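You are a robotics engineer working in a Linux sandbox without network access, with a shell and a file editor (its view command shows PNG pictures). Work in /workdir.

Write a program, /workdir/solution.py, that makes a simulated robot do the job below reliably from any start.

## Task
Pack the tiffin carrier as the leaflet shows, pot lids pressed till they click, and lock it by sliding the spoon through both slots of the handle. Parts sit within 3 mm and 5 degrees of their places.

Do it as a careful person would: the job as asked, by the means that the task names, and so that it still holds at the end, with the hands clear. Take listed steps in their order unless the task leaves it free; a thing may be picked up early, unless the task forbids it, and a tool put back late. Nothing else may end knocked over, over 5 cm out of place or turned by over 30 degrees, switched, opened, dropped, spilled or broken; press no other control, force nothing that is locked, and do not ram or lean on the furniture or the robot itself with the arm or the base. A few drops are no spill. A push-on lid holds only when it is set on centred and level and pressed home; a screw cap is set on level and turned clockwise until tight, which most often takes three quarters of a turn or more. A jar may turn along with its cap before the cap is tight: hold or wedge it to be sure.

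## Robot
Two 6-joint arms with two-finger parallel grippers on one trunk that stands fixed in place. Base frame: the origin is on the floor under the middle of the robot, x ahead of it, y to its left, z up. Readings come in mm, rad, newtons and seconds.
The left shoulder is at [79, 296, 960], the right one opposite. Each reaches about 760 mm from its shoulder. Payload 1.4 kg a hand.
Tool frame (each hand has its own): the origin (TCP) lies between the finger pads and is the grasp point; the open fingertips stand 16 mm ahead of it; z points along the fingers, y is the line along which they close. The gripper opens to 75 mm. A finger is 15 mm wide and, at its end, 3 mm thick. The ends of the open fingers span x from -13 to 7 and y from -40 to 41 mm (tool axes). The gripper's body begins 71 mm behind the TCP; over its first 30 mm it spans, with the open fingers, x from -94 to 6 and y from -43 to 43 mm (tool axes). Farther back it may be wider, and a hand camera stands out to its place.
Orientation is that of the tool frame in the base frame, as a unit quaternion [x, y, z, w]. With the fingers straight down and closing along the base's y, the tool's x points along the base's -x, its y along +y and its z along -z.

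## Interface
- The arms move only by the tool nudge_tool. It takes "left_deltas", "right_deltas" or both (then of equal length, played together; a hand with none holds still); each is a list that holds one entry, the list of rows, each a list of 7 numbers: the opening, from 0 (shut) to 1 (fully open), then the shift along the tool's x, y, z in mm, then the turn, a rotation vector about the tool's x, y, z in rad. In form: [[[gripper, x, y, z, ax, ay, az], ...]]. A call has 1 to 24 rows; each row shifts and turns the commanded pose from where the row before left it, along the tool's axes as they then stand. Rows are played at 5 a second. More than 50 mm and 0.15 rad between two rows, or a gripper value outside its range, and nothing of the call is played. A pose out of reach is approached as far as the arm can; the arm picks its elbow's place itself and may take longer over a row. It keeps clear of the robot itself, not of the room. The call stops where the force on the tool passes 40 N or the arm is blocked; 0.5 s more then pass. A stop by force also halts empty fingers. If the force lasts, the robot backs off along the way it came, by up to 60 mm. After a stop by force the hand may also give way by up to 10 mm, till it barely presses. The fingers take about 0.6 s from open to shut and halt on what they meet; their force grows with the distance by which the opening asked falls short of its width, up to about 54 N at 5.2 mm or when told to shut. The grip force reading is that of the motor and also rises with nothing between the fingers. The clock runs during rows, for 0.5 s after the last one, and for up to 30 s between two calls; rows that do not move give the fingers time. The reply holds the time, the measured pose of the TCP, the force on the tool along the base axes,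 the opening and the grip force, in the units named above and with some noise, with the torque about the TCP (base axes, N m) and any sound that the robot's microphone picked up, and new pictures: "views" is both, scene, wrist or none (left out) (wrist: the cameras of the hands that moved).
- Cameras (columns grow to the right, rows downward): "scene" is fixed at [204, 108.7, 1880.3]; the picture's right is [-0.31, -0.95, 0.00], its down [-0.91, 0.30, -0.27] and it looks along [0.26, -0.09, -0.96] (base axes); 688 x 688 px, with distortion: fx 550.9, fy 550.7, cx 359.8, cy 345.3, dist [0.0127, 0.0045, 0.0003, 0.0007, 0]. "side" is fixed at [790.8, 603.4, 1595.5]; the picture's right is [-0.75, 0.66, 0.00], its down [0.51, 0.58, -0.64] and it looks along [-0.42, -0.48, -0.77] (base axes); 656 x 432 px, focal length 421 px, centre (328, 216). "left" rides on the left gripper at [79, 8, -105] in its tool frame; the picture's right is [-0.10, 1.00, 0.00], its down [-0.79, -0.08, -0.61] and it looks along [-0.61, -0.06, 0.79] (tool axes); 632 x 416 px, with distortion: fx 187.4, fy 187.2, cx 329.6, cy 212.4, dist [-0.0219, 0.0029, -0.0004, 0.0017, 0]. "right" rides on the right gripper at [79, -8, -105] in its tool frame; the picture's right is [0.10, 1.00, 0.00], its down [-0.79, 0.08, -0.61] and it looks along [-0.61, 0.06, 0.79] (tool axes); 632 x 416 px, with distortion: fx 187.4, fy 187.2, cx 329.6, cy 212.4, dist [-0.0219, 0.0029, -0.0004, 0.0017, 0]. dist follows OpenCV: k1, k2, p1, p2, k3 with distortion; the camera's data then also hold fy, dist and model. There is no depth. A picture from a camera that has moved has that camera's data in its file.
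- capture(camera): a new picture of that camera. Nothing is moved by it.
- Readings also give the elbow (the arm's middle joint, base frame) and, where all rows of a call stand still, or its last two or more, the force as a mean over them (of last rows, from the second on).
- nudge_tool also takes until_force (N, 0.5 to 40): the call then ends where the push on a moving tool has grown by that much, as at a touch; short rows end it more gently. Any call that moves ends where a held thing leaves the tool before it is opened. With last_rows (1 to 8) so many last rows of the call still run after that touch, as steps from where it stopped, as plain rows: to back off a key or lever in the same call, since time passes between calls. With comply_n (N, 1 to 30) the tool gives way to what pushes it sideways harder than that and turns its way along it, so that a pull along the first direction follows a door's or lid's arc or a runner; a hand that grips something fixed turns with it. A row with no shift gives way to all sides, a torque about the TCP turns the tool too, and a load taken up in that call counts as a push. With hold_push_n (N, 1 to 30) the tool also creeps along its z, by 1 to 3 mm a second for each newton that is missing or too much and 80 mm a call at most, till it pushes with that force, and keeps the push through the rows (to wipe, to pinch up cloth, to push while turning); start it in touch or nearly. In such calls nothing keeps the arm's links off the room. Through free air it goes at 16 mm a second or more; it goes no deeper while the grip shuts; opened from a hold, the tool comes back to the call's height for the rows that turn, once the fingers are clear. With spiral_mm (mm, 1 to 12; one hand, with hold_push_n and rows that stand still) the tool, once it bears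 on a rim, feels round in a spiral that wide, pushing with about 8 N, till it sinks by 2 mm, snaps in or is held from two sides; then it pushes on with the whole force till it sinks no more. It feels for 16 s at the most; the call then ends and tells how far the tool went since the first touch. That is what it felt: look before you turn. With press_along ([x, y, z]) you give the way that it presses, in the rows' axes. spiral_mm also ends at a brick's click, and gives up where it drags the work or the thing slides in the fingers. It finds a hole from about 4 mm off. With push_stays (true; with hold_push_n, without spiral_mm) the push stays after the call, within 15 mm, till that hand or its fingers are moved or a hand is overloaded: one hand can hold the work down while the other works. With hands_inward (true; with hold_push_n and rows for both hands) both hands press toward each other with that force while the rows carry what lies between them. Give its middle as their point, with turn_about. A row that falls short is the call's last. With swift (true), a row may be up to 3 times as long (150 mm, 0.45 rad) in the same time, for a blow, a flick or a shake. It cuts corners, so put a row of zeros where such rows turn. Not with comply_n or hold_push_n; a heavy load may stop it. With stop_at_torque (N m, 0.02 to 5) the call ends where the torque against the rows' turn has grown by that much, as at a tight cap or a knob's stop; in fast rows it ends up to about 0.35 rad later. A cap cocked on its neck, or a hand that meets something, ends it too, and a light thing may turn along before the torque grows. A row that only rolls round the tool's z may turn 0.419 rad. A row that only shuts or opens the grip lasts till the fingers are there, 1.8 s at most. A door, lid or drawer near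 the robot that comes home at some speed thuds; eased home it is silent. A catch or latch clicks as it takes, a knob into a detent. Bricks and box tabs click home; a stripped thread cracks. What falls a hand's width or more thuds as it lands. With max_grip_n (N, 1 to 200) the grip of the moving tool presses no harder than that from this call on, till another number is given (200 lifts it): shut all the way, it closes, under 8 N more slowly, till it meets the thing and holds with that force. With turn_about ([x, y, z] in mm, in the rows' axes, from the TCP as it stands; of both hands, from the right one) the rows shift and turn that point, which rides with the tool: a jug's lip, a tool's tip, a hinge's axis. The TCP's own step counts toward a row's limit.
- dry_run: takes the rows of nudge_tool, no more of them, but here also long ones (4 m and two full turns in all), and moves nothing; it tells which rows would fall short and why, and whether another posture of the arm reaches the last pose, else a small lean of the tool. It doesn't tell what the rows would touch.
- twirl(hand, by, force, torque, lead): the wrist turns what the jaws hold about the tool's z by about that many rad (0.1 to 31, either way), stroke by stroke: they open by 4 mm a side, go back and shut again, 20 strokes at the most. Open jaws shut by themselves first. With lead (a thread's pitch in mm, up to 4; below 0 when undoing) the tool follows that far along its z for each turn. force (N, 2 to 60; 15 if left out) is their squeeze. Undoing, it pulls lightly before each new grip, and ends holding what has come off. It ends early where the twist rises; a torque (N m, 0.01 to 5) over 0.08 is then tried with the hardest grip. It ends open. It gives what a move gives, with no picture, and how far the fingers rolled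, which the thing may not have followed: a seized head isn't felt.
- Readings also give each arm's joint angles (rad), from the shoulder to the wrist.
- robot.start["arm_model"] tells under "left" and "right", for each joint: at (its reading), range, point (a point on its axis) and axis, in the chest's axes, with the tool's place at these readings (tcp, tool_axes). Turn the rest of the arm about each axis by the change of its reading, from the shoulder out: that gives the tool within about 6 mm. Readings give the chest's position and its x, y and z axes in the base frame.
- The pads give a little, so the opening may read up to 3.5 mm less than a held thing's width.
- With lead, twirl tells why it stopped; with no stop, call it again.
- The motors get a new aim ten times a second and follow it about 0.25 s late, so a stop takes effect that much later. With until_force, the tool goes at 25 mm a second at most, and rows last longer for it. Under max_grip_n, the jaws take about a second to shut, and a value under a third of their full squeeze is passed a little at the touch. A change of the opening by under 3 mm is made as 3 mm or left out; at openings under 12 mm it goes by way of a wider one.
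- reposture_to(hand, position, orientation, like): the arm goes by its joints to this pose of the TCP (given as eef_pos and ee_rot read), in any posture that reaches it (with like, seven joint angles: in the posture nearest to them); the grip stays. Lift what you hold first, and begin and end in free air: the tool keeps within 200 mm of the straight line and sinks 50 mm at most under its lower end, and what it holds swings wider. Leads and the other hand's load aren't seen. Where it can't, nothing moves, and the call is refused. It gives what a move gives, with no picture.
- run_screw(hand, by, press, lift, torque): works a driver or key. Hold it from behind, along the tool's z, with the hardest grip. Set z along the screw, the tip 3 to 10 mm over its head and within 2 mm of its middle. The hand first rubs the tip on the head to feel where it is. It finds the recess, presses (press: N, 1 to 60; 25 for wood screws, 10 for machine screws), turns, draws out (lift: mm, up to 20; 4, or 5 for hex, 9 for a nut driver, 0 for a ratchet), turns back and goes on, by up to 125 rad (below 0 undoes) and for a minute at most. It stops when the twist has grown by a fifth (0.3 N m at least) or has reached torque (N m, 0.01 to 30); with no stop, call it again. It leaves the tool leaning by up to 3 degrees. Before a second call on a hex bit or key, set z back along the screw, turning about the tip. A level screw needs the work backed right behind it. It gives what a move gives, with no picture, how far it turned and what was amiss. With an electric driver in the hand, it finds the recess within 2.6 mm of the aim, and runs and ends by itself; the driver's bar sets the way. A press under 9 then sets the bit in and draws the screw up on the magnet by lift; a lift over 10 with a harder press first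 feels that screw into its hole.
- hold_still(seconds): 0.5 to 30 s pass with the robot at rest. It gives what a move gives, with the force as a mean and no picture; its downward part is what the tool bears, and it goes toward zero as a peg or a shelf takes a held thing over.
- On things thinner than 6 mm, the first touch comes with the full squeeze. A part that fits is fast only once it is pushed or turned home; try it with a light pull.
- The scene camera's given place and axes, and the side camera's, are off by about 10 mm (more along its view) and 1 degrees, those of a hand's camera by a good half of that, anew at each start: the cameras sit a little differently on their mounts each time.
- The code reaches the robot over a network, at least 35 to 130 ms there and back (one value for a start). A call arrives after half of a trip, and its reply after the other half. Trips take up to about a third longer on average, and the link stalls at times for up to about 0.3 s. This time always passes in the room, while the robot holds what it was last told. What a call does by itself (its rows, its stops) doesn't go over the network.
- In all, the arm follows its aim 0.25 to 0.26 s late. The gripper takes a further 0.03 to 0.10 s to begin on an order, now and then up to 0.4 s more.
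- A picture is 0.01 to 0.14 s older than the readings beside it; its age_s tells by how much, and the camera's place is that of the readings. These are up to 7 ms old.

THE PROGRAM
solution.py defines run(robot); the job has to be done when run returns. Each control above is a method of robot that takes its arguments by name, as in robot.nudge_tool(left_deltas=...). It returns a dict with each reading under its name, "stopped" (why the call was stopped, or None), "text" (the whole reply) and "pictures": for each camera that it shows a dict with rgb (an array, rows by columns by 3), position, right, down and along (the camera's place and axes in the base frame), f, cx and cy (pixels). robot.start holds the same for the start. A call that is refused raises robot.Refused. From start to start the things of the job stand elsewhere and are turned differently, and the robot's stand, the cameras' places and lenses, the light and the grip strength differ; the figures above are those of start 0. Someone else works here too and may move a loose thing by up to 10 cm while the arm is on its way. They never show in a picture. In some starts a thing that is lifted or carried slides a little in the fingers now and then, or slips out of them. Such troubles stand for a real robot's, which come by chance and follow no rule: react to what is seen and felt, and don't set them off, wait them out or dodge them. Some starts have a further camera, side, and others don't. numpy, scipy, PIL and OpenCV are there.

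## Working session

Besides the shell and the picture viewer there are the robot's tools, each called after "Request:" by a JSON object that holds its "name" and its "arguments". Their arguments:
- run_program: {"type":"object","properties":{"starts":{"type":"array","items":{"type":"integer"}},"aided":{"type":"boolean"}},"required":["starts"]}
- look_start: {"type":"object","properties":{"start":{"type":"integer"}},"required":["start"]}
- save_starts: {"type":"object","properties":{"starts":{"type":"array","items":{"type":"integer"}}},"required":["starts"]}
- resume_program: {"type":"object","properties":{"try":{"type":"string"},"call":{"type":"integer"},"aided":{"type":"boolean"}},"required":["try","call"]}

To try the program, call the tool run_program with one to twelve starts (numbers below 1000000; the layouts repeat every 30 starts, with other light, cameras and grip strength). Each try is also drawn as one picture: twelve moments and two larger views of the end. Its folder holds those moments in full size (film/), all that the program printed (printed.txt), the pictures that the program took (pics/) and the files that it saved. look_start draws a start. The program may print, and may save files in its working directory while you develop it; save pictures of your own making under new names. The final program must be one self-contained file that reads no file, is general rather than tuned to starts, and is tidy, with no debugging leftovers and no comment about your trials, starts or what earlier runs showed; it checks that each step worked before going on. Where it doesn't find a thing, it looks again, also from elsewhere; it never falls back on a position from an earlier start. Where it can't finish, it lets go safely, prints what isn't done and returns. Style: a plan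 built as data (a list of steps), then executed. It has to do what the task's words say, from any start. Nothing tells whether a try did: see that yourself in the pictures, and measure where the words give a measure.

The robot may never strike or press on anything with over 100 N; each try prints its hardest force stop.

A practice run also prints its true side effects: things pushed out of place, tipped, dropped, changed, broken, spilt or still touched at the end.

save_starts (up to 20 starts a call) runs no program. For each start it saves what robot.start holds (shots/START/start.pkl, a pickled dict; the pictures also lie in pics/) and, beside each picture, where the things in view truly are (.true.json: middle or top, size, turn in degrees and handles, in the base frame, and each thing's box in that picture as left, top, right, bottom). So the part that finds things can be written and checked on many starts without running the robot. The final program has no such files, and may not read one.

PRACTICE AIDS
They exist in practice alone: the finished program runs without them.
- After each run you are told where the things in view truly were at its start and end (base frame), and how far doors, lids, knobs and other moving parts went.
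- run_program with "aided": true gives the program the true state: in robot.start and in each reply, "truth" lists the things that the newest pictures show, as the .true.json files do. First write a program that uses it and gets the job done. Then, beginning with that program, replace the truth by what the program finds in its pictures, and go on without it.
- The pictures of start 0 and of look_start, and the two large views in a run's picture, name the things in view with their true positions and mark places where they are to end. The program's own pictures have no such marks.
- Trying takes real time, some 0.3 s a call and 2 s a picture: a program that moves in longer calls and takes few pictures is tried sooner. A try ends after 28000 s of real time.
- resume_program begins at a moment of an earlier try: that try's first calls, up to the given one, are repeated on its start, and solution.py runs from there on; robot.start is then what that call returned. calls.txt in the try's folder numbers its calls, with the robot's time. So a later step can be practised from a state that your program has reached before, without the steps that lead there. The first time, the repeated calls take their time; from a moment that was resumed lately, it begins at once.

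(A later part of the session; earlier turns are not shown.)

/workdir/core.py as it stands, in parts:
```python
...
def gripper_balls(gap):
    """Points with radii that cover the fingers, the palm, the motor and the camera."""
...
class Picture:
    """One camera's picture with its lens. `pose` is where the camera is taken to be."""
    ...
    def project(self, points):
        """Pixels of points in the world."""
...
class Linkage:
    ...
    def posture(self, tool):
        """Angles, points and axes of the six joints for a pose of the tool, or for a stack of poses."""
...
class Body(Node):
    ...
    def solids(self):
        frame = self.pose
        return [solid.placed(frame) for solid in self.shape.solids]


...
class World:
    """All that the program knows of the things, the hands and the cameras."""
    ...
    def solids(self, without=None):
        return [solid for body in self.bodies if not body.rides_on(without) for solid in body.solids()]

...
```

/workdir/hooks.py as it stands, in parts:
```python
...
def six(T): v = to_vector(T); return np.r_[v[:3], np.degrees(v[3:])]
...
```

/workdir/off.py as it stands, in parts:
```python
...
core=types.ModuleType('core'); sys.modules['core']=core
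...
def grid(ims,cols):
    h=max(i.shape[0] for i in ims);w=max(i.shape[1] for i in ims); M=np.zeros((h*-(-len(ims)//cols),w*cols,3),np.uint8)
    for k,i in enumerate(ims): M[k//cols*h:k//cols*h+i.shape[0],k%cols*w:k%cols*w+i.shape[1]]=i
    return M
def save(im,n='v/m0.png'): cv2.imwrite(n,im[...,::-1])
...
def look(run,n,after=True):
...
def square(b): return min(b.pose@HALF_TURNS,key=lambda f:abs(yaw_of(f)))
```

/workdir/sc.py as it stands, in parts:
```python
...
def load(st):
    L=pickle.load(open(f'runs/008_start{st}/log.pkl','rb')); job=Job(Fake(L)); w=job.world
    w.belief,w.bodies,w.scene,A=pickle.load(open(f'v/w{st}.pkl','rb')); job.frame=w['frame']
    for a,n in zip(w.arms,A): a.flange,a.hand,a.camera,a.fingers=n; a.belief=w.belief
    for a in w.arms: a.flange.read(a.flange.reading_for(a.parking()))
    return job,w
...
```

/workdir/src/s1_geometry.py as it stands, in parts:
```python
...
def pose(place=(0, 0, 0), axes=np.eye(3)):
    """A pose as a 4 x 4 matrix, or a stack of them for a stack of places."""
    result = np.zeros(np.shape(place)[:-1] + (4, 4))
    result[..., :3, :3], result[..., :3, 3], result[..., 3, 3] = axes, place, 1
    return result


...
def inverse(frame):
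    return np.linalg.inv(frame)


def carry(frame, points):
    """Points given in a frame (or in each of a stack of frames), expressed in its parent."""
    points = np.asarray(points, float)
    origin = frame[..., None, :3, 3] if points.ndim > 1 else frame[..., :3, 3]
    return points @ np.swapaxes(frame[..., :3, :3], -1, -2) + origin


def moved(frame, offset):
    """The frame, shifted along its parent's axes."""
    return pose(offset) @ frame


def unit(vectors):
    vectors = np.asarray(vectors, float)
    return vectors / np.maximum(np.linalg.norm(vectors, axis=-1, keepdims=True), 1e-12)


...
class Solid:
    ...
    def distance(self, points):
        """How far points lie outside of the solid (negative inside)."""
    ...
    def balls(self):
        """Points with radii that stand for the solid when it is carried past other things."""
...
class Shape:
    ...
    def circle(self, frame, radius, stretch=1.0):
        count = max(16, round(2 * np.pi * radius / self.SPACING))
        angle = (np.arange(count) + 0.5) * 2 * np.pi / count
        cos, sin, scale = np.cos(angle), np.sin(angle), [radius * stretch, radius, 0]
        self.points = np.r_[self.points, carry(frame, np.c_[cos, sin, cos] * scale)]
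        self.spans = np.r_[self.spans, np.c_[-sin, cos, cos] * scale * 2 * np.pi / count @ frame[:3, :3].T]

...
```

```bash
cd /workdir; cat src/s4*.py; cat ov2.py; cat off.py; grep 'TRUE\|MISFIT' runs/026_start33/log.txt | head -12
```

```text
# ---------------------------------------------------------------- the arms' kinematics

class Linkage:
    """Closed-form kinematics of an arm: a turning base, three links in one plane and a two-axis wrist."""

    PLATE_EDGE = 112, -66
    STIFFNESS = 1000 * np.array([300, 400, 380, 17, 17, 17])

    def __init__(self, model, chest):
        joints = np.linalg.norm(model["axis"], axis=1) > 0.5
        points, axes = np.array(model["point"])[joints] + chest, unit(np.array(model["axis"])[joints])
        tool = pose(np.array(model["tcp"]) + chest, Rotation.from_matrix(np.array(model["tool_axes"]).T).as_matrix())
        centre = points[5] + axes[5] * ((points[4] - points[5]) @ axes[5])
        self.wrist = carry(inverse(tool), centre)
        self.base = np.r_[points[0, :2], points[1, 2]]
        self.lengths = np.linalg.norm(np.diff([self.base, *points[1:4], centre], axis=0), axis=1)
        angles, _, own_axes = self.posture(tool)
        signs = np.sign(dot(axes, own_axes))
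        travel = (np.array(model["range"]) - np.array(model["at"])[:, None])[joints]
        self.limits = np.sort(angles[:, None] + signs[:, None] * travel, axis=1)

    def posture(self, tool):
        """Angles, points and axes of the six joints for a pose of the tool, or for a stack of poses."""
        offset, upper, fore, last = self.lengths
        centre, x, z = carry(tool, self.wrist), tool[..., :3, 0], tool[..., :3, 2]
        out = unit((centre - self.base) * [1, 1, 0])
        side = np.cross(Z, out)
        link = unit(z - side * dot(z, side)[..., None])
        bend_axis = np.cross(link, side)
        shoulder, wrist = self.base + offset * out, centre - last * link
        reach, rise = dot(wrist - shoulder, out), (wrist - shoulder)[..., 2]
        span = np.hypot(reach, rise)
        first = np.arctan2(rise, reach) + np.arccos(np.clip((upper ** 2 + span ** 2 - fore ** 2) / (2 * upper * span), -1, 1))
        second = np.arctan2(rise - upper * np.sin(first), reach - upper * np.cos(first))
        third = np.arctan2(dot(link, out), -link[..., 2]) - np.pi / 2
        elbow = shoulder + upper * (np.cos(first)[..., None] * out + np.sin(first)[..., None] * Z)
        angles = [np.arctan2(out[..., 1], out[..., 0]), -first, first - second, second - third,
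                  np.arcsin(np.clip(dot(z, side), -1, 1)), np.arctan2(dot(np.cross(x, bend_axis), z), -dot(x, bend_axis))]
        return (np.stack(angles, -1), np.stack([self.base + 0 * out, shoulder, elbow, wrist, centre, centre], -2),
                np.stack([Z + 0 * out, side, side, side, bend_axis, z], -2))

    def room(self, tool):
        """How many degrees a pose leaves to the nearest limit; negative where it can't be reached."""
        angles, points, _ = self.posture(tool)
        spare = np.degrees(np.minimum(angles - self.limits[:, 0], self.limits[:, 1] - angles))
        span = np.linalg.norm(points[..., 3, :] - points[..., 1, :], axis=-1)
        stretch = (self.lengths[1] + self.lengths[2] - span - 4) / 2
        fold = (np.linalg.norm((points[..., 3, :] - self.base)[..., :2], axis=-1) - 130) / 2
        return np.min([spare[..., [0, 1, 3, 5]].min(-1), spare[..., 4] - 12, stretch, fold, self.off_mount(tool) / 2], axis=0)

    def off_mount(self, tool):
        """How far the gripper stays from the plate that carries the arms, and from the arm's own shoulder."""
        places = carry(tool, EXTREMITIES[:, :3]) - self.base
        beyond = places[..., ::2] - self.PLATE_EDGE
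        plate = np.linalg.norm(np.maximum(beyond, 0), axis=-1) + np.minimum(beyond.max(-1), 0)
        return (np.minimum(plate, np.linalg.norm(places[..., :2], axis=-1) - 62) - EXTREMITIES[:, 3]).min(-1)

    def balls(self, tools):
        """Points with radii that cover the wrist's motors and the forearm, for a stack of poses."""
        _, points, axes = self.posture(tools)
        elbow, wrist, centre = points[:, 2], points[:, 3], points[:, 4]
        balls = [(centre + along * axes[:, 4], 40) for along in (0, 20, 40, 60)] + [(wrist, 48)]
        balls += [(wrist + part * (elbow - wrist), 40) for part in (0.15, 0.3, 0.45, 0.6)]
        return np.stack([np.c_[place, np.full(len(place), radius)] for place, radius in balls], 1)

    def exerting(self, tool, force):
        """The command under which the soft joints make the tool, held fast at its pose, exert a force."""
        _, points, axes = self.posture(tool)
        bends = axes * (dot(axes, np.cross(tool[:3, 3] - points, force)) / self.STIFFNESS)[:, None]
        for point, bend in zip(points[::-1], bends[::-1]):
            tool = pose(point) @ from_vector(np.r_[0, 0, 0, bend]) @ pose(-point) @ tool
        return tool

    # How far the arm may differ from its readings: base shift and tilt, joint zeros, sag, link lengths.
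    ERROR_SIZES = np.r_[20, 20, 8, 0.003, 0.003, 0.025, 0.015, 0.02, 0.04, 0.03, 0.03, 0.012, 0.012, 0.04, 0.04, 2, 2]

    def error_modes(self, tool):
        """What each kind of error does to the wrist's centre, as small motions in the tool's axes."""
        _, points, axes = self.posture(tool)
        weight = carry(tool, self.wrist + 60 * Z)[..., None, :]
        sags = axes * dot(axes, np.cross(weight - points, -Z))[..., None] / 300
        none, links = 0 * axes, unit(np.diff(points[..., 1:4, :], axis=-2))
        turns = np.concatenate([none[..., :3, :], none[..., :2, :] + [X, Y], axes, sags[..., 1:5, :], 0 * links], -2)
        shifts = np.cross(turns, points[..., 5:, :] - points[..., [0] * 5 + [0, 1, 2, 3, 4, 5, 1, 2, 3, 4, 0, 0], :])
        shifts[..., :3, :], shifts[..., -2:, :] = np.eye(3), links
        return np.swapaxes(np.concatenate([shifts @ tool[..., :3, :3], turns @ tool[..., :3, :3]], -1), -1, -2)


# ov2.py scale cols run:look[:body[:half]] ... crops around a body (default whole picture), with and without dots
from off import *
s=float(sys.argv[1]); ims=[]
for a in sys.argv[3:]:
    a=a.split(':'); w,arm,p,_=look(a[0],int(a[1])); box=None
    if len(a)>2:
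        B=[b for b in w.bodies if b.name==a[2].replace('_',' ')]; b=min(B,key=lambda b:np.linalg.norm(b.pose[:3,3]-(arm.pose[:3,3] if arm else 0)))
        h=int(a[3]) if len(a)>3 else 60; c=p.project(carry(b.pose,b.shape.outline(np.array([0,0,900.]))[0])).mean(0); x=int(np.clip(c[0],h,p.width-h)); y=int(np.clip(c[1],h,p.height-h)); box=(x-h,y-h,x+h,y+h)
    for d in ([False,True] if os.environ.get('RAW') else [True]): ims.append(overlay(w,arm,p,s,box,d,':'.join(a[:2])))
save(grid(ims,int(sys.argv[2])))
# offline access to the dumps: from off import *
import sys,types,glob,io
core=types.ModuleType('core'); sys.modules['core']=core
exec(open('/workdir/core.py').read()+open('/workdir/hooks.py').read().replace("\nwrap(","\n0 and wrap("),core.__dict__)
from core import *
def grid(ims,cols):
    h=max(i.shape[0] for i in ims);w=max(i.shape[1] for i in ims); M=np.zeros((h*-(-len(ims)//cols),w*cols,3),np.uint8)
    for k,i in enumerate(ims): M[k//cols*h:k//cols*h+i.shape[0],k%cols*w:k%cols*w+i.shape[1]]=i
    return M
def save(im,n='v/m0.png'): cv2.imwrite(n,im[...,::-1])
def rdir(run): return sorted(glob.glob(f'/workdir/runs/{run}*'))[0]
def look(run,n,after=True):
    "world, arm, picture (with rgb), truth of look n"
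    d=rdir(run); z,data,truth=pickle.load(open(f'{d}/L{n:03d}.pkl','rb')); w,arm=pickle.loads(zlib.decompress(z))
    p=Picture(data); p.rgb=np.asarray(data['rgb'])[...,:3]; p.pose=(arm.camera if arm else w.scene).pose; p.block_out(arm.hulls() if arm else [])
    if after:
        C,B,A=pickle.load(open(f'{d}/P{n:03d}.pkl','rb'))
        if arm: arm.hand.local=inverse(arm.flange.pose)@A[0]; arm.camera.local=inverse(A[0])@C; arm.fingers.shape=gripper_shape(arm.gap,arm.sign)
        p.pose=C
        for b,(_,T,b.seen,b.support) in zip(w.bodies,B): b.parent=None; b.local=T
    return w,arm,p,truth
def overlay(w,arm,p,s=2,box=None,dots=True,label=''):
    x0,y0,x1,y1=box or (0,0,p.width,p.height)
    im=cv2.resize(np.ascontiguousarray(p.rgb[y0:y1,x0:x1]),None,fx=s,fy=s,interpolation=cv2.INTER_CUBIC)
    if dots:
        class C: pose=p.pose
        S=Sighting(w.belief,p,C,w.bodies,arm and arm.fingers); S.pick_edges()
        for b,(P,_) in S.edges.items():
            for u in (p.project(carry(b.pose,P))-[x0,y0]+.5)*s-.5: cv2.circle(im,(int(u[0]*16),int(u[1]*16)),10 if s<3 else 14,(0,255,0),-1,cv2.LINE_AA,4)
    if arm: im=np.ascontiguousarray(im[::-1,::-1])
    cv2.putText(im,str(label),(3,14),0,.5,(255,255,0)); return im
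def state(run,k): return pickle.loads(zlib.decompress(open(f'{rdir(run)}/S{k:02d}.bin','rb').read()))[0]
def ortho(p,T,O,U,V,ru,rv,s=4,label=''):
    u,vv=np.meshgrid(np.arange(ru[0],ru[1],1/s),np.arange(rv[1],rv[0],-1/s))
    P=carry(T,(np.array(O,float)+u[...,None]*U+vv[...,None]*V).reshape(-1,3)).reshape(u.shape+(3,))
    im=cv2.remap(p.rgb,p.project(P).astype(np.float32),None,cv2.INTER_CUBIC); st=10
    for a in range(-(-ru[0]//st)*st,ru[1],st):
        x=int(round((a-ru[0])*s))
        if a%20==0 or s>4: cv2.putText(im,str(a),(x+2,10),0,.33,(0,255,255))
        for b in range(-(-rv[0]//st)*st,rv[1],st):
            y=int(round((rv[1]-b)*s)); im[max(y-1,0):y+1,max(x-1,0):x+1]=(0,255,0)
    for b in range(-(-rv[0]//st)*st,rv[1],st): cv2.putText(im,str(b),(0,int((rv[1]-b)*s)-2),0,.33,(0,255,255))
    cv2.putText(im,str(label),(25,25),0,.4,(255,255,0)); return im
def square(b): return min(b.pose@HALF_TURNS,key=lambda f:abs(yaw_of(f)))
  MISFIT red tin [1.2 0.1] [1.1 -0.5 -0.3 -0.0 0.0 -0.0]
  TRUE red tin [-79.0 -368.0 4.0] yaw -11 tilt 0 basetilt 0 est [1.1 -0.5 -0.3 -0.0 0.0 -0.0] goal [0.0 0.0 3.7]
  MISFIT pot [0.9 0.1] [-0.4 -0.6 0.4 -0.1 -0.0 -59.7]
  TRUE pot [-17.6 -29.9 -7.0] yaw 80 tilt 0 basetilt 0 est [-0.4 -0.6 0.4 -0.1 -0.0 -59.7] goal [-17.0 -29.4 3.4]
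  MISFIT pot [0.6 0.1] [0.0 -0.4 0.4 -0.0 0.1 60.3]
  TRUE pot [-16.9 29.3 -7.0] yaw 20 tilt 0 basetilt 0 est [0.0 -0.4 0.4 -0.0 0.1 60.3] goal [-17.0 29.4 3.4]
  MISFIT pot [0.6 0.0] [0.2 0.3 0.6 0.0 0.0 0.2]
  TRUE pot [34.7 -0.4 -7.0] yaw 60 tilt 0 basetilt 0 est [0.2 0.3 0.6 0.0 0.0 0.2] goal [34.0 0.0 3.4]
  MISFIT pot lid [2.1 0.7] [1.3 -0.9 -1.4 -0.4 0.6 -70.1]
  MISFIT pot lid [1.6 0.7] [0.8 -0.3 -1.4 0.6 -0.3 70.2]
  MISFIT pot lid [2.1 0.6] [-1.9 -0.4 -0.7 0.2 -0.6 10.0]
  MISFIT green tin [1.6 1.5] [-1.4 -0.1 0.7 -0.4 -1.6 -178.9]
```

```bash
cd /workdir; export OMP_NUM_THREADS=1; RAW=1 python3 ov2.py 4 4 026_start33:49:pot_lid:50 026_start33:50:pot_lid:50 026_start33:53:pot_lid:50 026_start33:55:pot_lid:50; for s in 31 33 34 35 37 43 52; do grep 'MISFIT pot lid' runs/026_start$s/log.txt | cut -c18-70 | paste -sd' '; done
```

```text
[1.8 0.2] [0.6 -1.2 1.3 0.1 0.2 79.7] [1.8 1.1] [0.7 0.0 -1.6 1.0 -0.5 70.1] [1.6 0.4] [-0.9 -1.0 -0.8 0.2 -0.4 19.8]
[2.1 0.7] [1.3 -0.9 -1.4 -0.4 0.6 -70.1] [1.6 0.7] [0.8 -0.3 -1.4 0.6 -0.3 70.2] [2.1 0.6] [-1.9 -0.4 -0.7 0.2 -0.6 10.0]
[1.1 0.3] [0.2 -0.6 -0.8 0.1 0.3 70.1]
[1.6 0.4] [-0.0 -0.7 -1.5 0.4 0.2 69.9] [1.7 0.6] [1.0 -0.9 -1.1 0.5 -0.4 69.8] [1.9 1.2] [0.6 -0.8 -1.7 0.4 -1.2 9.9]
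[1.3 0.8] [0.2 0.8 -1.0 -0.4 0.7 -70.4] [1.7 0.7] [-0.2 -0.8 -1.4 0.7 -0.0 70.0] [1.7 0.5] [-0.7 0.2 -1.5 0.2 -0.5 20.1]
[1.2 0.2] [0.2 -0.4 -1.2 0.2 0.1 79.9] [1.0 1.2] [0.8 0.2 -0.6 0.5 1.2 -79.8] [0.6 0.2] [-0.4 -0.3 -0.4 0.0 -0.2 10.0]
[2.1 0.6] [1.5 -0.6 -1.3 -0.3 0.6 -70.2] [2.9 1.3] [1.3 1.7 -1.9 1.2 -0.7 70.3] [1.8 0.7] [-0.8 -1.5 -0.8 0.6 -0.4 9.9]
```

View /workdir/v/m0.png

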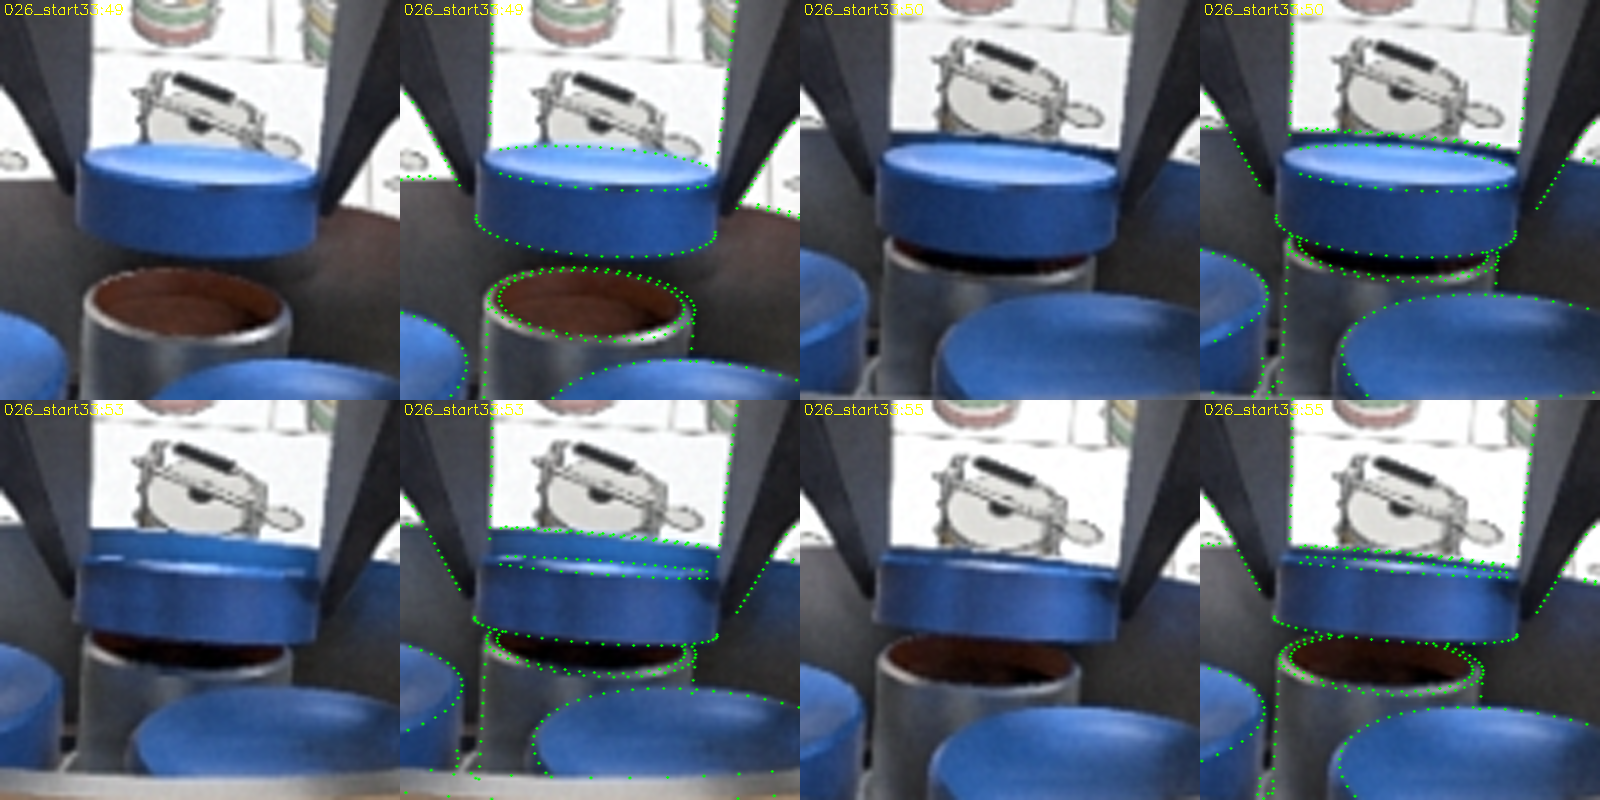

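```bash
cd /workdir; export OMP_NUM_THREADS=1; cat why.py; grep -h 'leant' runs/0*/log.txt | grep -o "the [a-z]* [a-z ]* leant on something, up to [0-9]*" | sed 's/, up.*//' | sort | uniq -c; grep -c leant runs/02[46]*/log.txt; ls runs/026_start34/film runs/026_start34/pics | head -30
cat > t1.py <<'E'
from off import *
print=core._print
for run,n in ('026_start34',38),('026_start34',40),('026_start34',43),('026_start34',46):
    w,arm,p,_=look(run,n,False); T=arm.pose; F=w['frame']; B=arm.linkage.balls(T[None])[0]; ang,pts,ax=arm.linkage.posture(T)
    print(n,'angles',np.degrees(ang),'frame',six(F.pose))
    for b in B: print('   ',carry(inverse(square(F)),b[:3]),b[3],min(s.distance(b[None,:3])[0] for s in F.solids())-b[3])
    G_=gripper_balls(arm.gap); P=carry(T,G_[:,:3]); d=np.min([s.distance(P) for s in F.solids()],0)-G_[:,3]; k=d.argmin(); print('  gripper',G_[k],d[k])
E
python3 t1.py
```

```text
from sc3 import *
def why(w,arm,T,gap,without=None):
    own=gripper_balls(gap); P=carry(T,own[:,:3]); r=own[:,3]; out=[((P[:,2]-r-759).min(),'table',own[(P[:,2]-r).argmin()])]
    for b in w.bodies:
        if not b.rides_on(without):
            d=np.min([s.distance(P) for s in b.solids()],0)-r; out.append((d.min(),b.name,own[d.argmin()]))
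    return ' | '.join(f'{n} {d:.1f} {v(p,0)}' for d,n,p in sorted(out,key=lambda o:o[0])[:3])
def upto(st,place,k,away=False):
    job,w=load(st); job.frame.local=moved(square(job.frame),(*place[:2],0))@turn(Z,place[2]); job.homes={}
    if away: w['handle'].local=job.spare_place()
    for step in PLAN[:k]:
        if step.action=='pack':
            try: p=job.choose(step).part
            except Setback: p=job.candidates(step)[0]
            p.settle(w[step.base],job.goal(step),np.zeros(6)); job.packed.append(p)
    return job,w
def show(job,k):
    step=PLAN[k]; way=job.choose(step); H=HANDLING[step.name]; print(detail(job,step,way)); w=job.world
    print('   pick',why(w,way.arm,way.origin@way.grip,H.width+H.spare))
    print('   put ',why(w,way.arm,moved(job.goal(step)@way.put_turn@way.grip,(way.drop-4*step.clicks)*Z),H.width+H.release,way.part))
     20 the left forearm leant on something
     20 the left wrist leant on something
      2 the right forearm leant on something
      6 the right wrist leant on something
runs/024_start0/log.txt:0
runs/024_start13/log.txt:0
runs/024_start2/log.txt:2
runs/024_start22/log.txt:0
runs/024_start3/log.txt:0
runs/024_start9/log.txt:0
runs/026_start30/log.txt:0
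runs/026_start31/log.txt:0
runs/026_start32/log.txt:0
runs/026_start33/log.txt:1
runs/026_start34/log.txt:2
runs/026_start35/log.txt:0
runs/026_start37/log.txt:0
runs/026_start39/log.txt:0
runs/026_start43/log.txt:0
runs/026_start52/log.txt:0
runs/026_start34/film:
00_0s.png
01_21s.png
02_73s.png
03_95s.png
04_126s.png
05_180s.png
06_233s.png
07_322s.png
08_397s.png
09_477s.png
10_613s.png
11_652s.png

runs/026_start34/pics:
000_left.json
000_left.png
000_right.json
000_right.png
000_scene.json
000_scene.png
000_side.json
000_side.png
004_scene.json
004_scene.png
007_left.json
007_left.png
011_right.json
011_right.png
016_right.json
38 angles [ 15.  -35.6  44.5  87.1  45.3 -98.6] frame [ 491.9 -121.4  758.9    0.1   -0.   161. ]
    [ 44.4 -43.7 242.3] 40.0 13.156348756635339
    [ 60.9 -32.6 240.3] 40.0 29.23134097065565
    [ 77.4 -21.5 238.2] 40.0 46.95032910836676
    [ 93.9 -10.3 236.1] 40.0 65.46500834846603
    [ 50.7 -39.3 316. ] 48.0 68.71590142733847
    [ 19.7 -60.2 321.8] 40.0 71.83519616196973
    [-11.3 -81.1 327.6] 40.0 77.3944596454207
    [ -42.3 -102.   333.4] 40.0 91.00042389806552
    [ -73.3 -122.9  339.2] 40.0 112.98750085384549
  gripper [-83.  -35.9 -75.   14. ] 3.6358375935686063
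40 angles [ 16.8 -40.9  57.6  69.   43.6 -83. ] frame [ 485.8 -111.5  759.     0.3    0.   151.7]
    [ 43.3 -37.8 227.4] 40.0 8.39827287753922
    [ 57.4 -23.7 229. ] 40.0 27.8327796619577
    [ 71.4  -9.6 230.5] 40.0 47.52244955328115
    [ 85.5   4.6 232.1] 40.0 61.30865536041652
    [ 39.1 -41.8 301.2] 48.0 50.81625184847155
    [ 13.5 -67.5 312. ] 40.0 61.37669673349244
    [-12.1 -93.2 322.7] 40.0 74.37546121285666
    [ -37.8 -118.8  333.5] 40.0 95.11681303239547
    [ -63.4 -144.5  344.3] 40.0 122.15971340135295
  gripper [-83.  -35.9 -75.   14. ] -1.428182151570308
43 angles [ 19.4 -46.1  70.5  48.1  40.8 -63.8] frame [480.5 -93.6 758.5   0.1   0.1 139.9]
    [ 42.3 -37.1 216.9] 40.0 5.520591009596579
    [ 52.  -20.7 222.9] 40.0 24.782807736635192
    [ 61.7  -4.3 229. ] 40.0 44.36379953391125
    [ 71.3  12.1 235. ] 40.0 46.90489943041857
    [ 31.  -56.5 287.4] 48.0 32.54540949629637
    [ 13.5 -86.2 303. ] 40.0 53.704661338335626
    [  -4.  -115.9  318.5] 40.0 77.03905115992916
    [ -21.5 -145.7  334.1] 40.0 105.06795316916052
    [ -39.  -175.4  349.6] 40.0 136.72284448510743
  gripper [-83.  -35.9 -75.   14. ] -2.291916275048983
46 angles [ 19.5 -46.   70.7  47.2  40.8 -63.8] frame [491.4 -87.9 758.7   0.    0.3 145.7]
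    [ 32.4 -51.7 215.4] 40.0 -11.339110578424869
    [ 43.6 -36.4 221.7] 40.0 7.871943082373242
    [ 54.9 -21.1 228. ] 40.0 27.54257388142831
    [ 66.1  -5.8 234.2] 40.0 47.362896235040296
    [ 18.9 -70.6 285.7] 48.0 27.64452182009694
    [ -1.4 -98.4 301.4] 40.0 54.945765072831534
    [ -21.7 -126.3  317.1] 40.0 80.86148229483904
    [ -42.  -154.1  332.8] 40.0 111.68043187224899
    [ -62.2 -181.9  348.5] 40.0 145.12380012682922
  gripper [ -44.    0. -160.   30.] -1.9570504689407535
```

```bash
cd /workdir; export OMP_NUM_THREADS=1; cat > t1.py <<'E'
from off import *
print=core._print
for run,n,a in ('026_start34',38,0),('026_start34',39,1),('026_start34',42,1),('026_start34',45,1):
    w,arm,p,_=look(run,n,a); T=arm.pose; F=square(w['frame']); ang,pts,ax=arm.linkage.posture(T)
    print(n,'frame',six(F),'strap top',carry(F,np.array([0,-69,210.])))
    for z in 210,190,170,150: print('   in tool',z,carry(inverse(T)@F,np.array([[-13,-69,z],[13,-69,z]],float)).ravel())
    L=np.eye(4); L[:3,3]=pts[4]; l=unit(pts[4]-pts[3]); L[:3,2]=l; L[:3,1]=ax[4]; L[:3,0]=np.cross(ax[4],l)
    print('   in link (x side,y bend axis,z along)',carry(inverse(L)@F,np.array([[-13,-69,205],[13,-69,205]],float)).ravel(), 'wrist',arm.linkage.wrist)
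E
python3 t1.py; python3 - <<'E'
import cv2,numpy as np
ims=[cv2.imread(f'/workdir/runs/026_start34/film/{n}.png') for n in ('06_233s','07_322s')]; print(ims[0].shape); cv2.imwrite('/workdir/v/m0.png',np.hstack(ims))
E
```

```text
38 frame [ 491.9 -121.4  758.9    0.     0.1  -19. ] strap top [ 469.7 -186.7  968.9]
   in tool 210 [ -33.1   60.3 -131.2  -21.4   40.4 -143.1]
   in tool 190 [ -18.8   60.3 -117.2   -7.1   40.4 -129.1]
   in tool 170 [  -4.6   60.4 -103.3    7.2   40.4 -115.2]
   in tool 150 [   9.7   60.4  -89.3   21.4   40.5 -101.2]
   in link (x side,y bend axis,z along) [ 11.1 -57.5  43.6  -3.5 -36.1  41.3] wrist [ -44.    -0.  -166.2]
39 frame [ 485.8 -111.5  759.    -0.     0.2  -28.3] strap top [ 453.8 -172.4  969.1]
   in tool 210 [ -47.5   68.1 -115.7  -33.7   51.2 -129.7]
   in tool 190 [ -33.2   68.2 -101.6  -19.4   51.2 -115.7]
   in tool 170 [ -19.    68.2  -87.6   -5.1   51.3 -101.7]
   in tool 150 [ -4.7  68.2 -73.6   9.1  51.3 -87.6]
   in link (x side,y bend axis,z along) [ 31.1 -67.4  45.4  13.3 -48.5  43.4] wrist [ -44.    -0.  -166.2]
42 frame [480.5 -93.6 758.5  -0.1   0.1 -40.1] strap top [ 436.3 -146.1  968.6]
   in tool 210 [ -63.3   72.5 -123.1  -48.7   56.4 -137.3]
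   in tool 190 [ -49.5   72.4 -108.7  -34.8   56.2 -122.9]
   in tool 170 [ -35.6   72.2  -94.2  -21.    56.1 -108.4]
   in tool 150 [-21.8  72.1 -79.8  -7.1  55.9 -94. ]
   in link (x side,y bend axis,z along) [ 50.1 -70.   16.8  28.4 -55.8  17.9] wrist [ -44.    -0.  -166.2]
45 frame [491.4 -87.9 758.7  -0.2   0.  -34.3] strap top [ 452.8 -144.1  968.9]
   in tool 210 [ -47.6   47.2 -152.6  -37.1   25.7 -162.8]
   in tool 190 [ -33.7   47.1 -138.2  -23.2   25.6 -148.4]
   in tool 170 [ -19.8   47.1 -123.8   -9.4   25.5 -134. ]
   in tool 150 [  -6.    47.  -109.4    4.5   25.5 -119.6]
   in link (x side,y bend axis,z along) [ 27.2 -42.3  -0.7   6.2 -27.6   4. ] wrist [ -44.    -0.  -166.2]
(400, 640, 3)
```

View /workdir/v/m0.png

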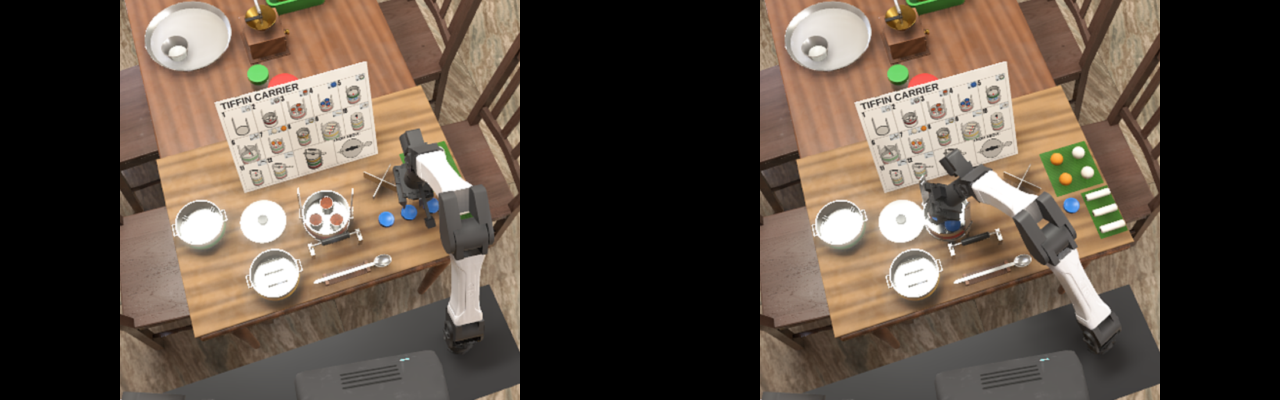

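```bash
cd /workdir; export OMP_NUM_THREADS=1; cat > t1.py <<'E'
from off import *
print=core._print
class R: pass
ims=[]
for st,cam,side in (0,'side','left'),(0,'side','right'),(0,'scene','left'),(0,'scene','right'):
    r=R(); r.start=pickle.load(open(f'shots/{st}/start.pkl','rb')); w=World(r); arm=[a for a in w.arms if a.side==side][0]
    d=r.start['pictures'][cam]; p=Picture(d); rgb=np.asarray(d['rgb'])[...,:3]
    T=moved(arm.pose,(0,0,0)); c=p.project(carry(T,arm.linkage.wrist)[None])[0]; h=55 if cam=='side' else 66; s=400/(2*h)*1.0
    x,y=int(c[0])-h,int(c[1])-h; im=cv2.resize(np.ascontiguousarray(rgb[y:y+2*h,x:x+2*h]),None,fx=s,fy=s,interpolation=cv2.INTER_CUBIC)
    im=(255*(im/255.)**.6).astype(np.uint8); ims.append(im.copy())
    G_=gripper_balls(75.); B=np.r_[arm.linkage.balls(T[None])[0],np.c_[carry(T,G_[-18:,:3]),G_[-18:,3]]]
    for b in B:
        u=(p.project(b[None,:3])[0]-[x,y]+.5)*s; rr=b[3]*d['f']/np.linalg.norm(b[:3]-p.pose[:3,3])*s
        cv2.circle(im,(int(u[0]),int(u[1])),int(rr),(0,255,0),1)
    ims.append(im)
save(grid(ims,4))
E
python3 t1.py
```

```text
Traceback (most recent call last):
  File "/workdir/t1.py", line 9, in <module>
    x,y=int(c[0])-h,int(c[1])-h; im=cv2.resize(np.ascontiguousarray(rgb[y:y+2*h,x:x+2*h]),None,fx=s,fy=s,interpolation=cv2.INTER_CUBIC)
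                                    ~~~~~~~~~~^^^^^^^^^^^^^^^^^^^^^^^^^^^^^^^^^^^^^^^^^^^^^^^^^^^^^^^^^^^^^^^^^^^^^^^^^^^^^^^^^^^^^^^^^
cv2.error: OpenCV(4.12.0) /io/opencv/modules/imgproc/src/resize.cpp:4208: error: (-215:Assertion failed) !ssize.empty() in function 'resize'
```

View /workdir/v/m0.png

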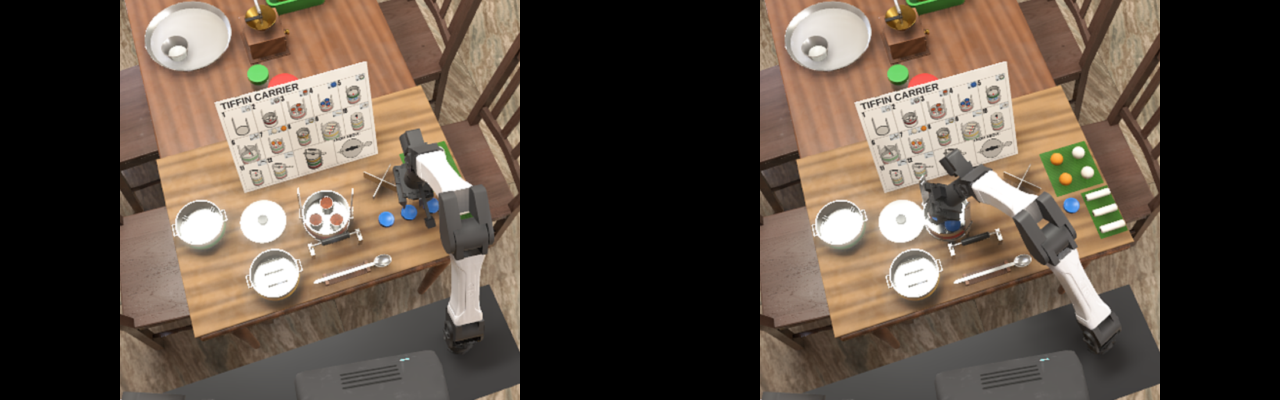

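```bash
cd /workdir; export OMP_NUM_THREADS=1; sed -i 's/x,y=int(c\[0\])-h,int(c\[1\])-h;/x,y=int(np.clip(c[0]-h,0,rgb.shape[1]-2*h)),int(np.clip(c[1]-h,0,rgb.shape[0]-2*h));/' t1.py; sed -i "s/(0,'scene','left'),(0,'scene','right')/(0,'scene','left'),(0,'scene','right'),(3,'side','right'),(5,'side','right')/; s/    d=r.start/    if cam not in r.start['pictures']: continue\n    d=r.start/" t1.py; python3 t1.py
```

```text
(no output)
```

View /workdir/v/m0.png

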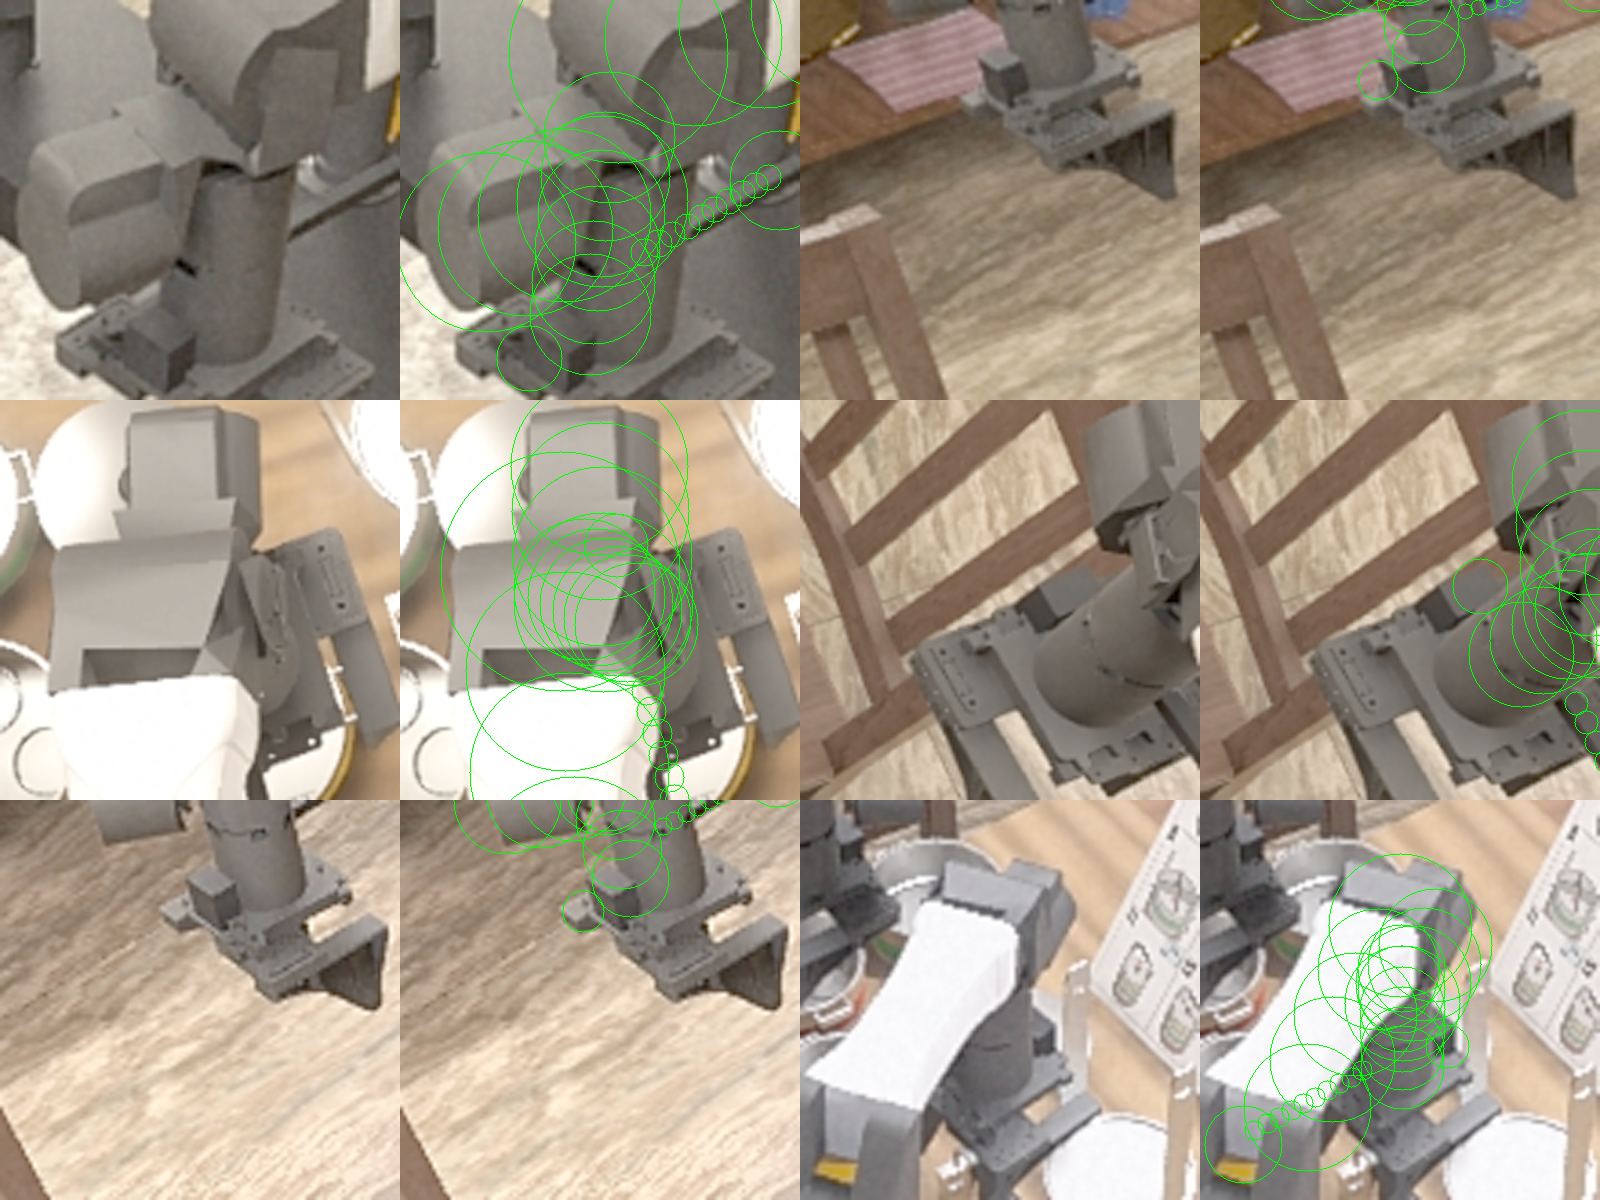

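```bash
cd /workdir; export OMP_NUM_THREADS=1; cat > t1.py <<'E'
from off import *
print=core._print
r=types.SimpleNamespace(start=pickle.load(open('shots/0/start.pkl','rb'))); W=World(r); out=[]
S=np.array([(x,y,z) for y in (-69,69) for x,z in [(x,z) for x in (-13,0,13) for z in range(100,201,10)]+[(-8,210),(0,210),(8,210)]],float)
for d in sorted(glob.glob('runs/02[46]*')):
    for f in sorted(glob.glob(d+'/P*.pkl')):
        C,B,A=pickle.load(open(f,'rb'))
        if not A: continue
        F=[b[1] for b in B if b[0]=='frame'][0]; arm=W.arms[0 if A[2]>0 else 1]; T=A[0]; ang,pts,ax=arm.linkage.posture(T)
        L=np.eye(4); L[:3,3]=pts[4]; l=unit(pts[4]-pts[3]); L[:3,2]=l; L[:3,1]=ax[4]; L[:3,0]=np.cross(ax[4],l)
        P=carry(inverse(L)@F,S); k=np.linalg.norm(P,axis=1).argmin(); out.append((np.linalg.norm(P[k]),d[5:],f[-7:-4],P[k],carry(inverse(T)@F,S)[k],A[2]))
out.sort(key=lambda o:o[0]); seen={}
for o in out:
    key=(o[1],int(o[2])//6)
    if key not in seen and o[0]<85: seen[key]=1; print('%.0f'%o[0],*o[1:])
E
python3 t1.py | head -40; grep -h -B3 -A3 leant runs/024_start2/log.txt | cut -c1-200; grep -l leant runs/0*/log.txt
```

```text
29 024_start2 039 [ 11.3 -26.6   5.3] [ -35.1   25.6 -154.9] -1
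30 026_start34 047 [  9.8 -27.8   7. ] [ -34.3   26.2 -154.6] -1
33 024_start9 077 [-24.7 -21.1   7.4] [ -15.6  -17.2 -164.4] -1
34 026_start34 048 [ 21.3 -25.6   7.9] [ -42.5   27.8 -146.3] -1
35 024_start9 079 [-24.9 -23.    8. ] [ -13.7  -17.  -163.8] -1
38 024_start2 045 [ 27.4 -24.5   8.6] [ -44.9   29.  -142.1] -1
40 024_start9 036 [-36.1 -17.2   1. ] [ -36.1  -38.6 -159.6] -1
41 024_start13 026 [-39.8  -7.8   6.7] [ -12.7  -24.4 -176.7] -1
41 024_start3 066 [-38.8 -12.5   5.8] [ -33.5  -39.2 -159.3] -1
43 024_start3 065 [-40.3 -11.6   9.5] [ -34.3  -40.4 -155.4] -1
43 024_start9 062 [-37.3  -1.7  21.8] [ -30.2  -39.2 -154.5] -1
44 024_start2 035 [ 14.8 -39.6  11.8] [ -33.2   38.2 -147.5] -1
44 024_start3 052 [-35.5  -0.7  25.8] [ -23.4  -37.4 -156.1] -1
44 024_start9 071 [-33.8 -27.6   6.4] [  -6.3  -22.7 -167.5] -1
44 024_start9 034 [-35.4 -23.8  12.1] [ -28.6  -37.7 -148.9] -1
45 024_start0 036 [ 43.6 -11.    5.9] [ -23.8   40.6 -165.7] 1
45 026_start52 046 [-41.1   2.8  18.9] [ -26.3  -41.6 -162.8] -1
46 024_start3 041 [37.4 10.5 24.2] [ -23.7   40.8 -162.1] 1
46 026_start37 028 [-28.  -35.8  -5.8] [ -19.   -38.3 -166.9] -1
46 024_start3 024 [42.5 -0.3 17.7] [ -14.   35. -168.] 1
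46 024_start3 047 [-38.9  -0.5  24.9] [ -22.3  -39.8 -157.6] -1
46 026_start34 041 [ 12.9 -42.6  13.4] [ -38.9   42.3 -147.6] -1
47 026_start34 024 [ 16.3 -43.6   6.1] [ -58.8   41.4 -149.5] -1
47 026_start34 023 [ 16.4 -43.6   6.1] [ -58.8   41.4 -149.4] -1
47 024_start13 041 [-42.1 -13.5  16.1] [  -4.5  -25.3 -168.3] -1
47 024_start9 057 [-43.1  -7.7  17.7] [ -23.1  -41.7 -159.2] -1
48 024_start3 059 [-43.1   3.2  20.1] [ -23.2  -42.8 -163.3] -1
48 026_start37 018 [41.9  7.3 22.4] [ -13.3   37.1 -165.8] 1
49 024_start2 023 [ 26.3 -40.7   6.4] [ -57.8   39.3 -140.6] -1
49 024_start9 099 [-29.9 -38.4   5.2] [ -23.7  -42.3 -152.3] -1
49 026_start43 029 [-45.9  -4.5  16.9] [ -12.6  -37.7 -167.5] -1
50 024_start0 030 [-45.8 -14.9  11.8] [ -16.2  -40.8 -162.4] -1
50 024_start0 029 [-45.8 -15.   11.7] [ -16.2  -40.8 -162.4] -1
50 024_start2 053 [-34.6 -36.   -2. ] [ -14.6  -40.3 -164.1] -1
51 026_start33 045 [-47.2 -12.6  13.1] [ -14.1  -40.8 -165.2] -1
51 026_start31 024 [-46.4 -15.1  13.5] [ -11.1  -38.4 -164.9] -1
51 026_start52 027 [-46.9  -9.8  16.5] [ -13.2  -40.2 -164.3] -1
51 024_start3 080 [-45.9 -20.    8.8] [ -31.4  -47.3 -152.6] -1
51 026_start37 034 [43.2 12.6 24. ] [ -15.5   42.3 -165.1] 1
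52 024_start3 023 [46.2  1.  22.8] [ -11.8   40.3 -164.5] 1
   creep -> [-0.0 -0.1 1.3] [-0.2 -0.1 -0.1] 
  LOOK 35 c168 r hand[1.1 -0.3 -0.5 0.1 0.1 0.1] fg0.48  | pot lid 216 s0.05 c1.0 d[-0.0 -0.0 -0.0 -0.0 0.0 0.0] | pot lid 171 s0.46 c-1.0 d[-0.6 0.0 -0.6 0.1 -2.0 0.0] | red tin 1221 s0.16 c-1.0 d[-0
  LOOK 36 c168 r hand[0.1 0.0 -0.2 0.0 0.0 0.0] fg0.48  | pot lid 171 s0.47 c0.6 d[-0.2 0.0 0.1 -0.0 -0.2 0.0] | red tin 1218 s0.39 c-1.0 d[-0.4 0.1 -0.2 0.0 0.1 -0.2] | frame 549 s0.38 c-1.0 d[7.3 -3
   c169 r2 t297.5 r4.1 [423.2 18.9 826.5] lag [1.6 0.1 0.6] 0.3 F [2 -3 0] g45.8/52   {'the right wrist leant on something, up to 5 N': ''} 
   c170 r1 t298.4 r3.5 [423.4 18.6 825.5] lag [1.7 0.5 0.7] 0.3 F [0 -4 3] g45.8/52   {'the right wrist leant on something, up to 5 N': ''} 
   creep -> [0.1 1.1 -0.2] [0.0 -0.1 0.1] 
  LOOK 37 c171 r hand[0.2 0.1 -0.9 0.1 -0.0 0.0] fg0.49  | pot lid 209 s0.24 c0.8 d[-0.0 0.0 -0.1 -0.2 0.0 0.0] | pot lid 172 s0.43 c0.5 d[0.1 -0.0 0.2 0.0 -0.6 0.0] | red tin 1370 s0.31 c-1.0 d[0.2 0
  LOOK 38 c171 r hand[0.1 -0.1 -0.1 0.0 0.0 -0.0] fg0.49  | pot lid 172 s0.42 c0.5 d[-0.1 -0.0 0.0 0.0 -0.0 0.0] | red tin 1413 s0.34 c-1.0 d[-0.0 -0.0 0.0 0.0 -0.0 0.1] | frame 342 s0.38 c-1.0 d[-0.3
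runs/018_start7/log.txt
runs/020_start13/log.txt
runs/020_start22/log.txt
runs/020_start3/log.txt
runs/024_start2/log.txt
runs/026_start33/log.txt
runs/026_start34/log.txt
```

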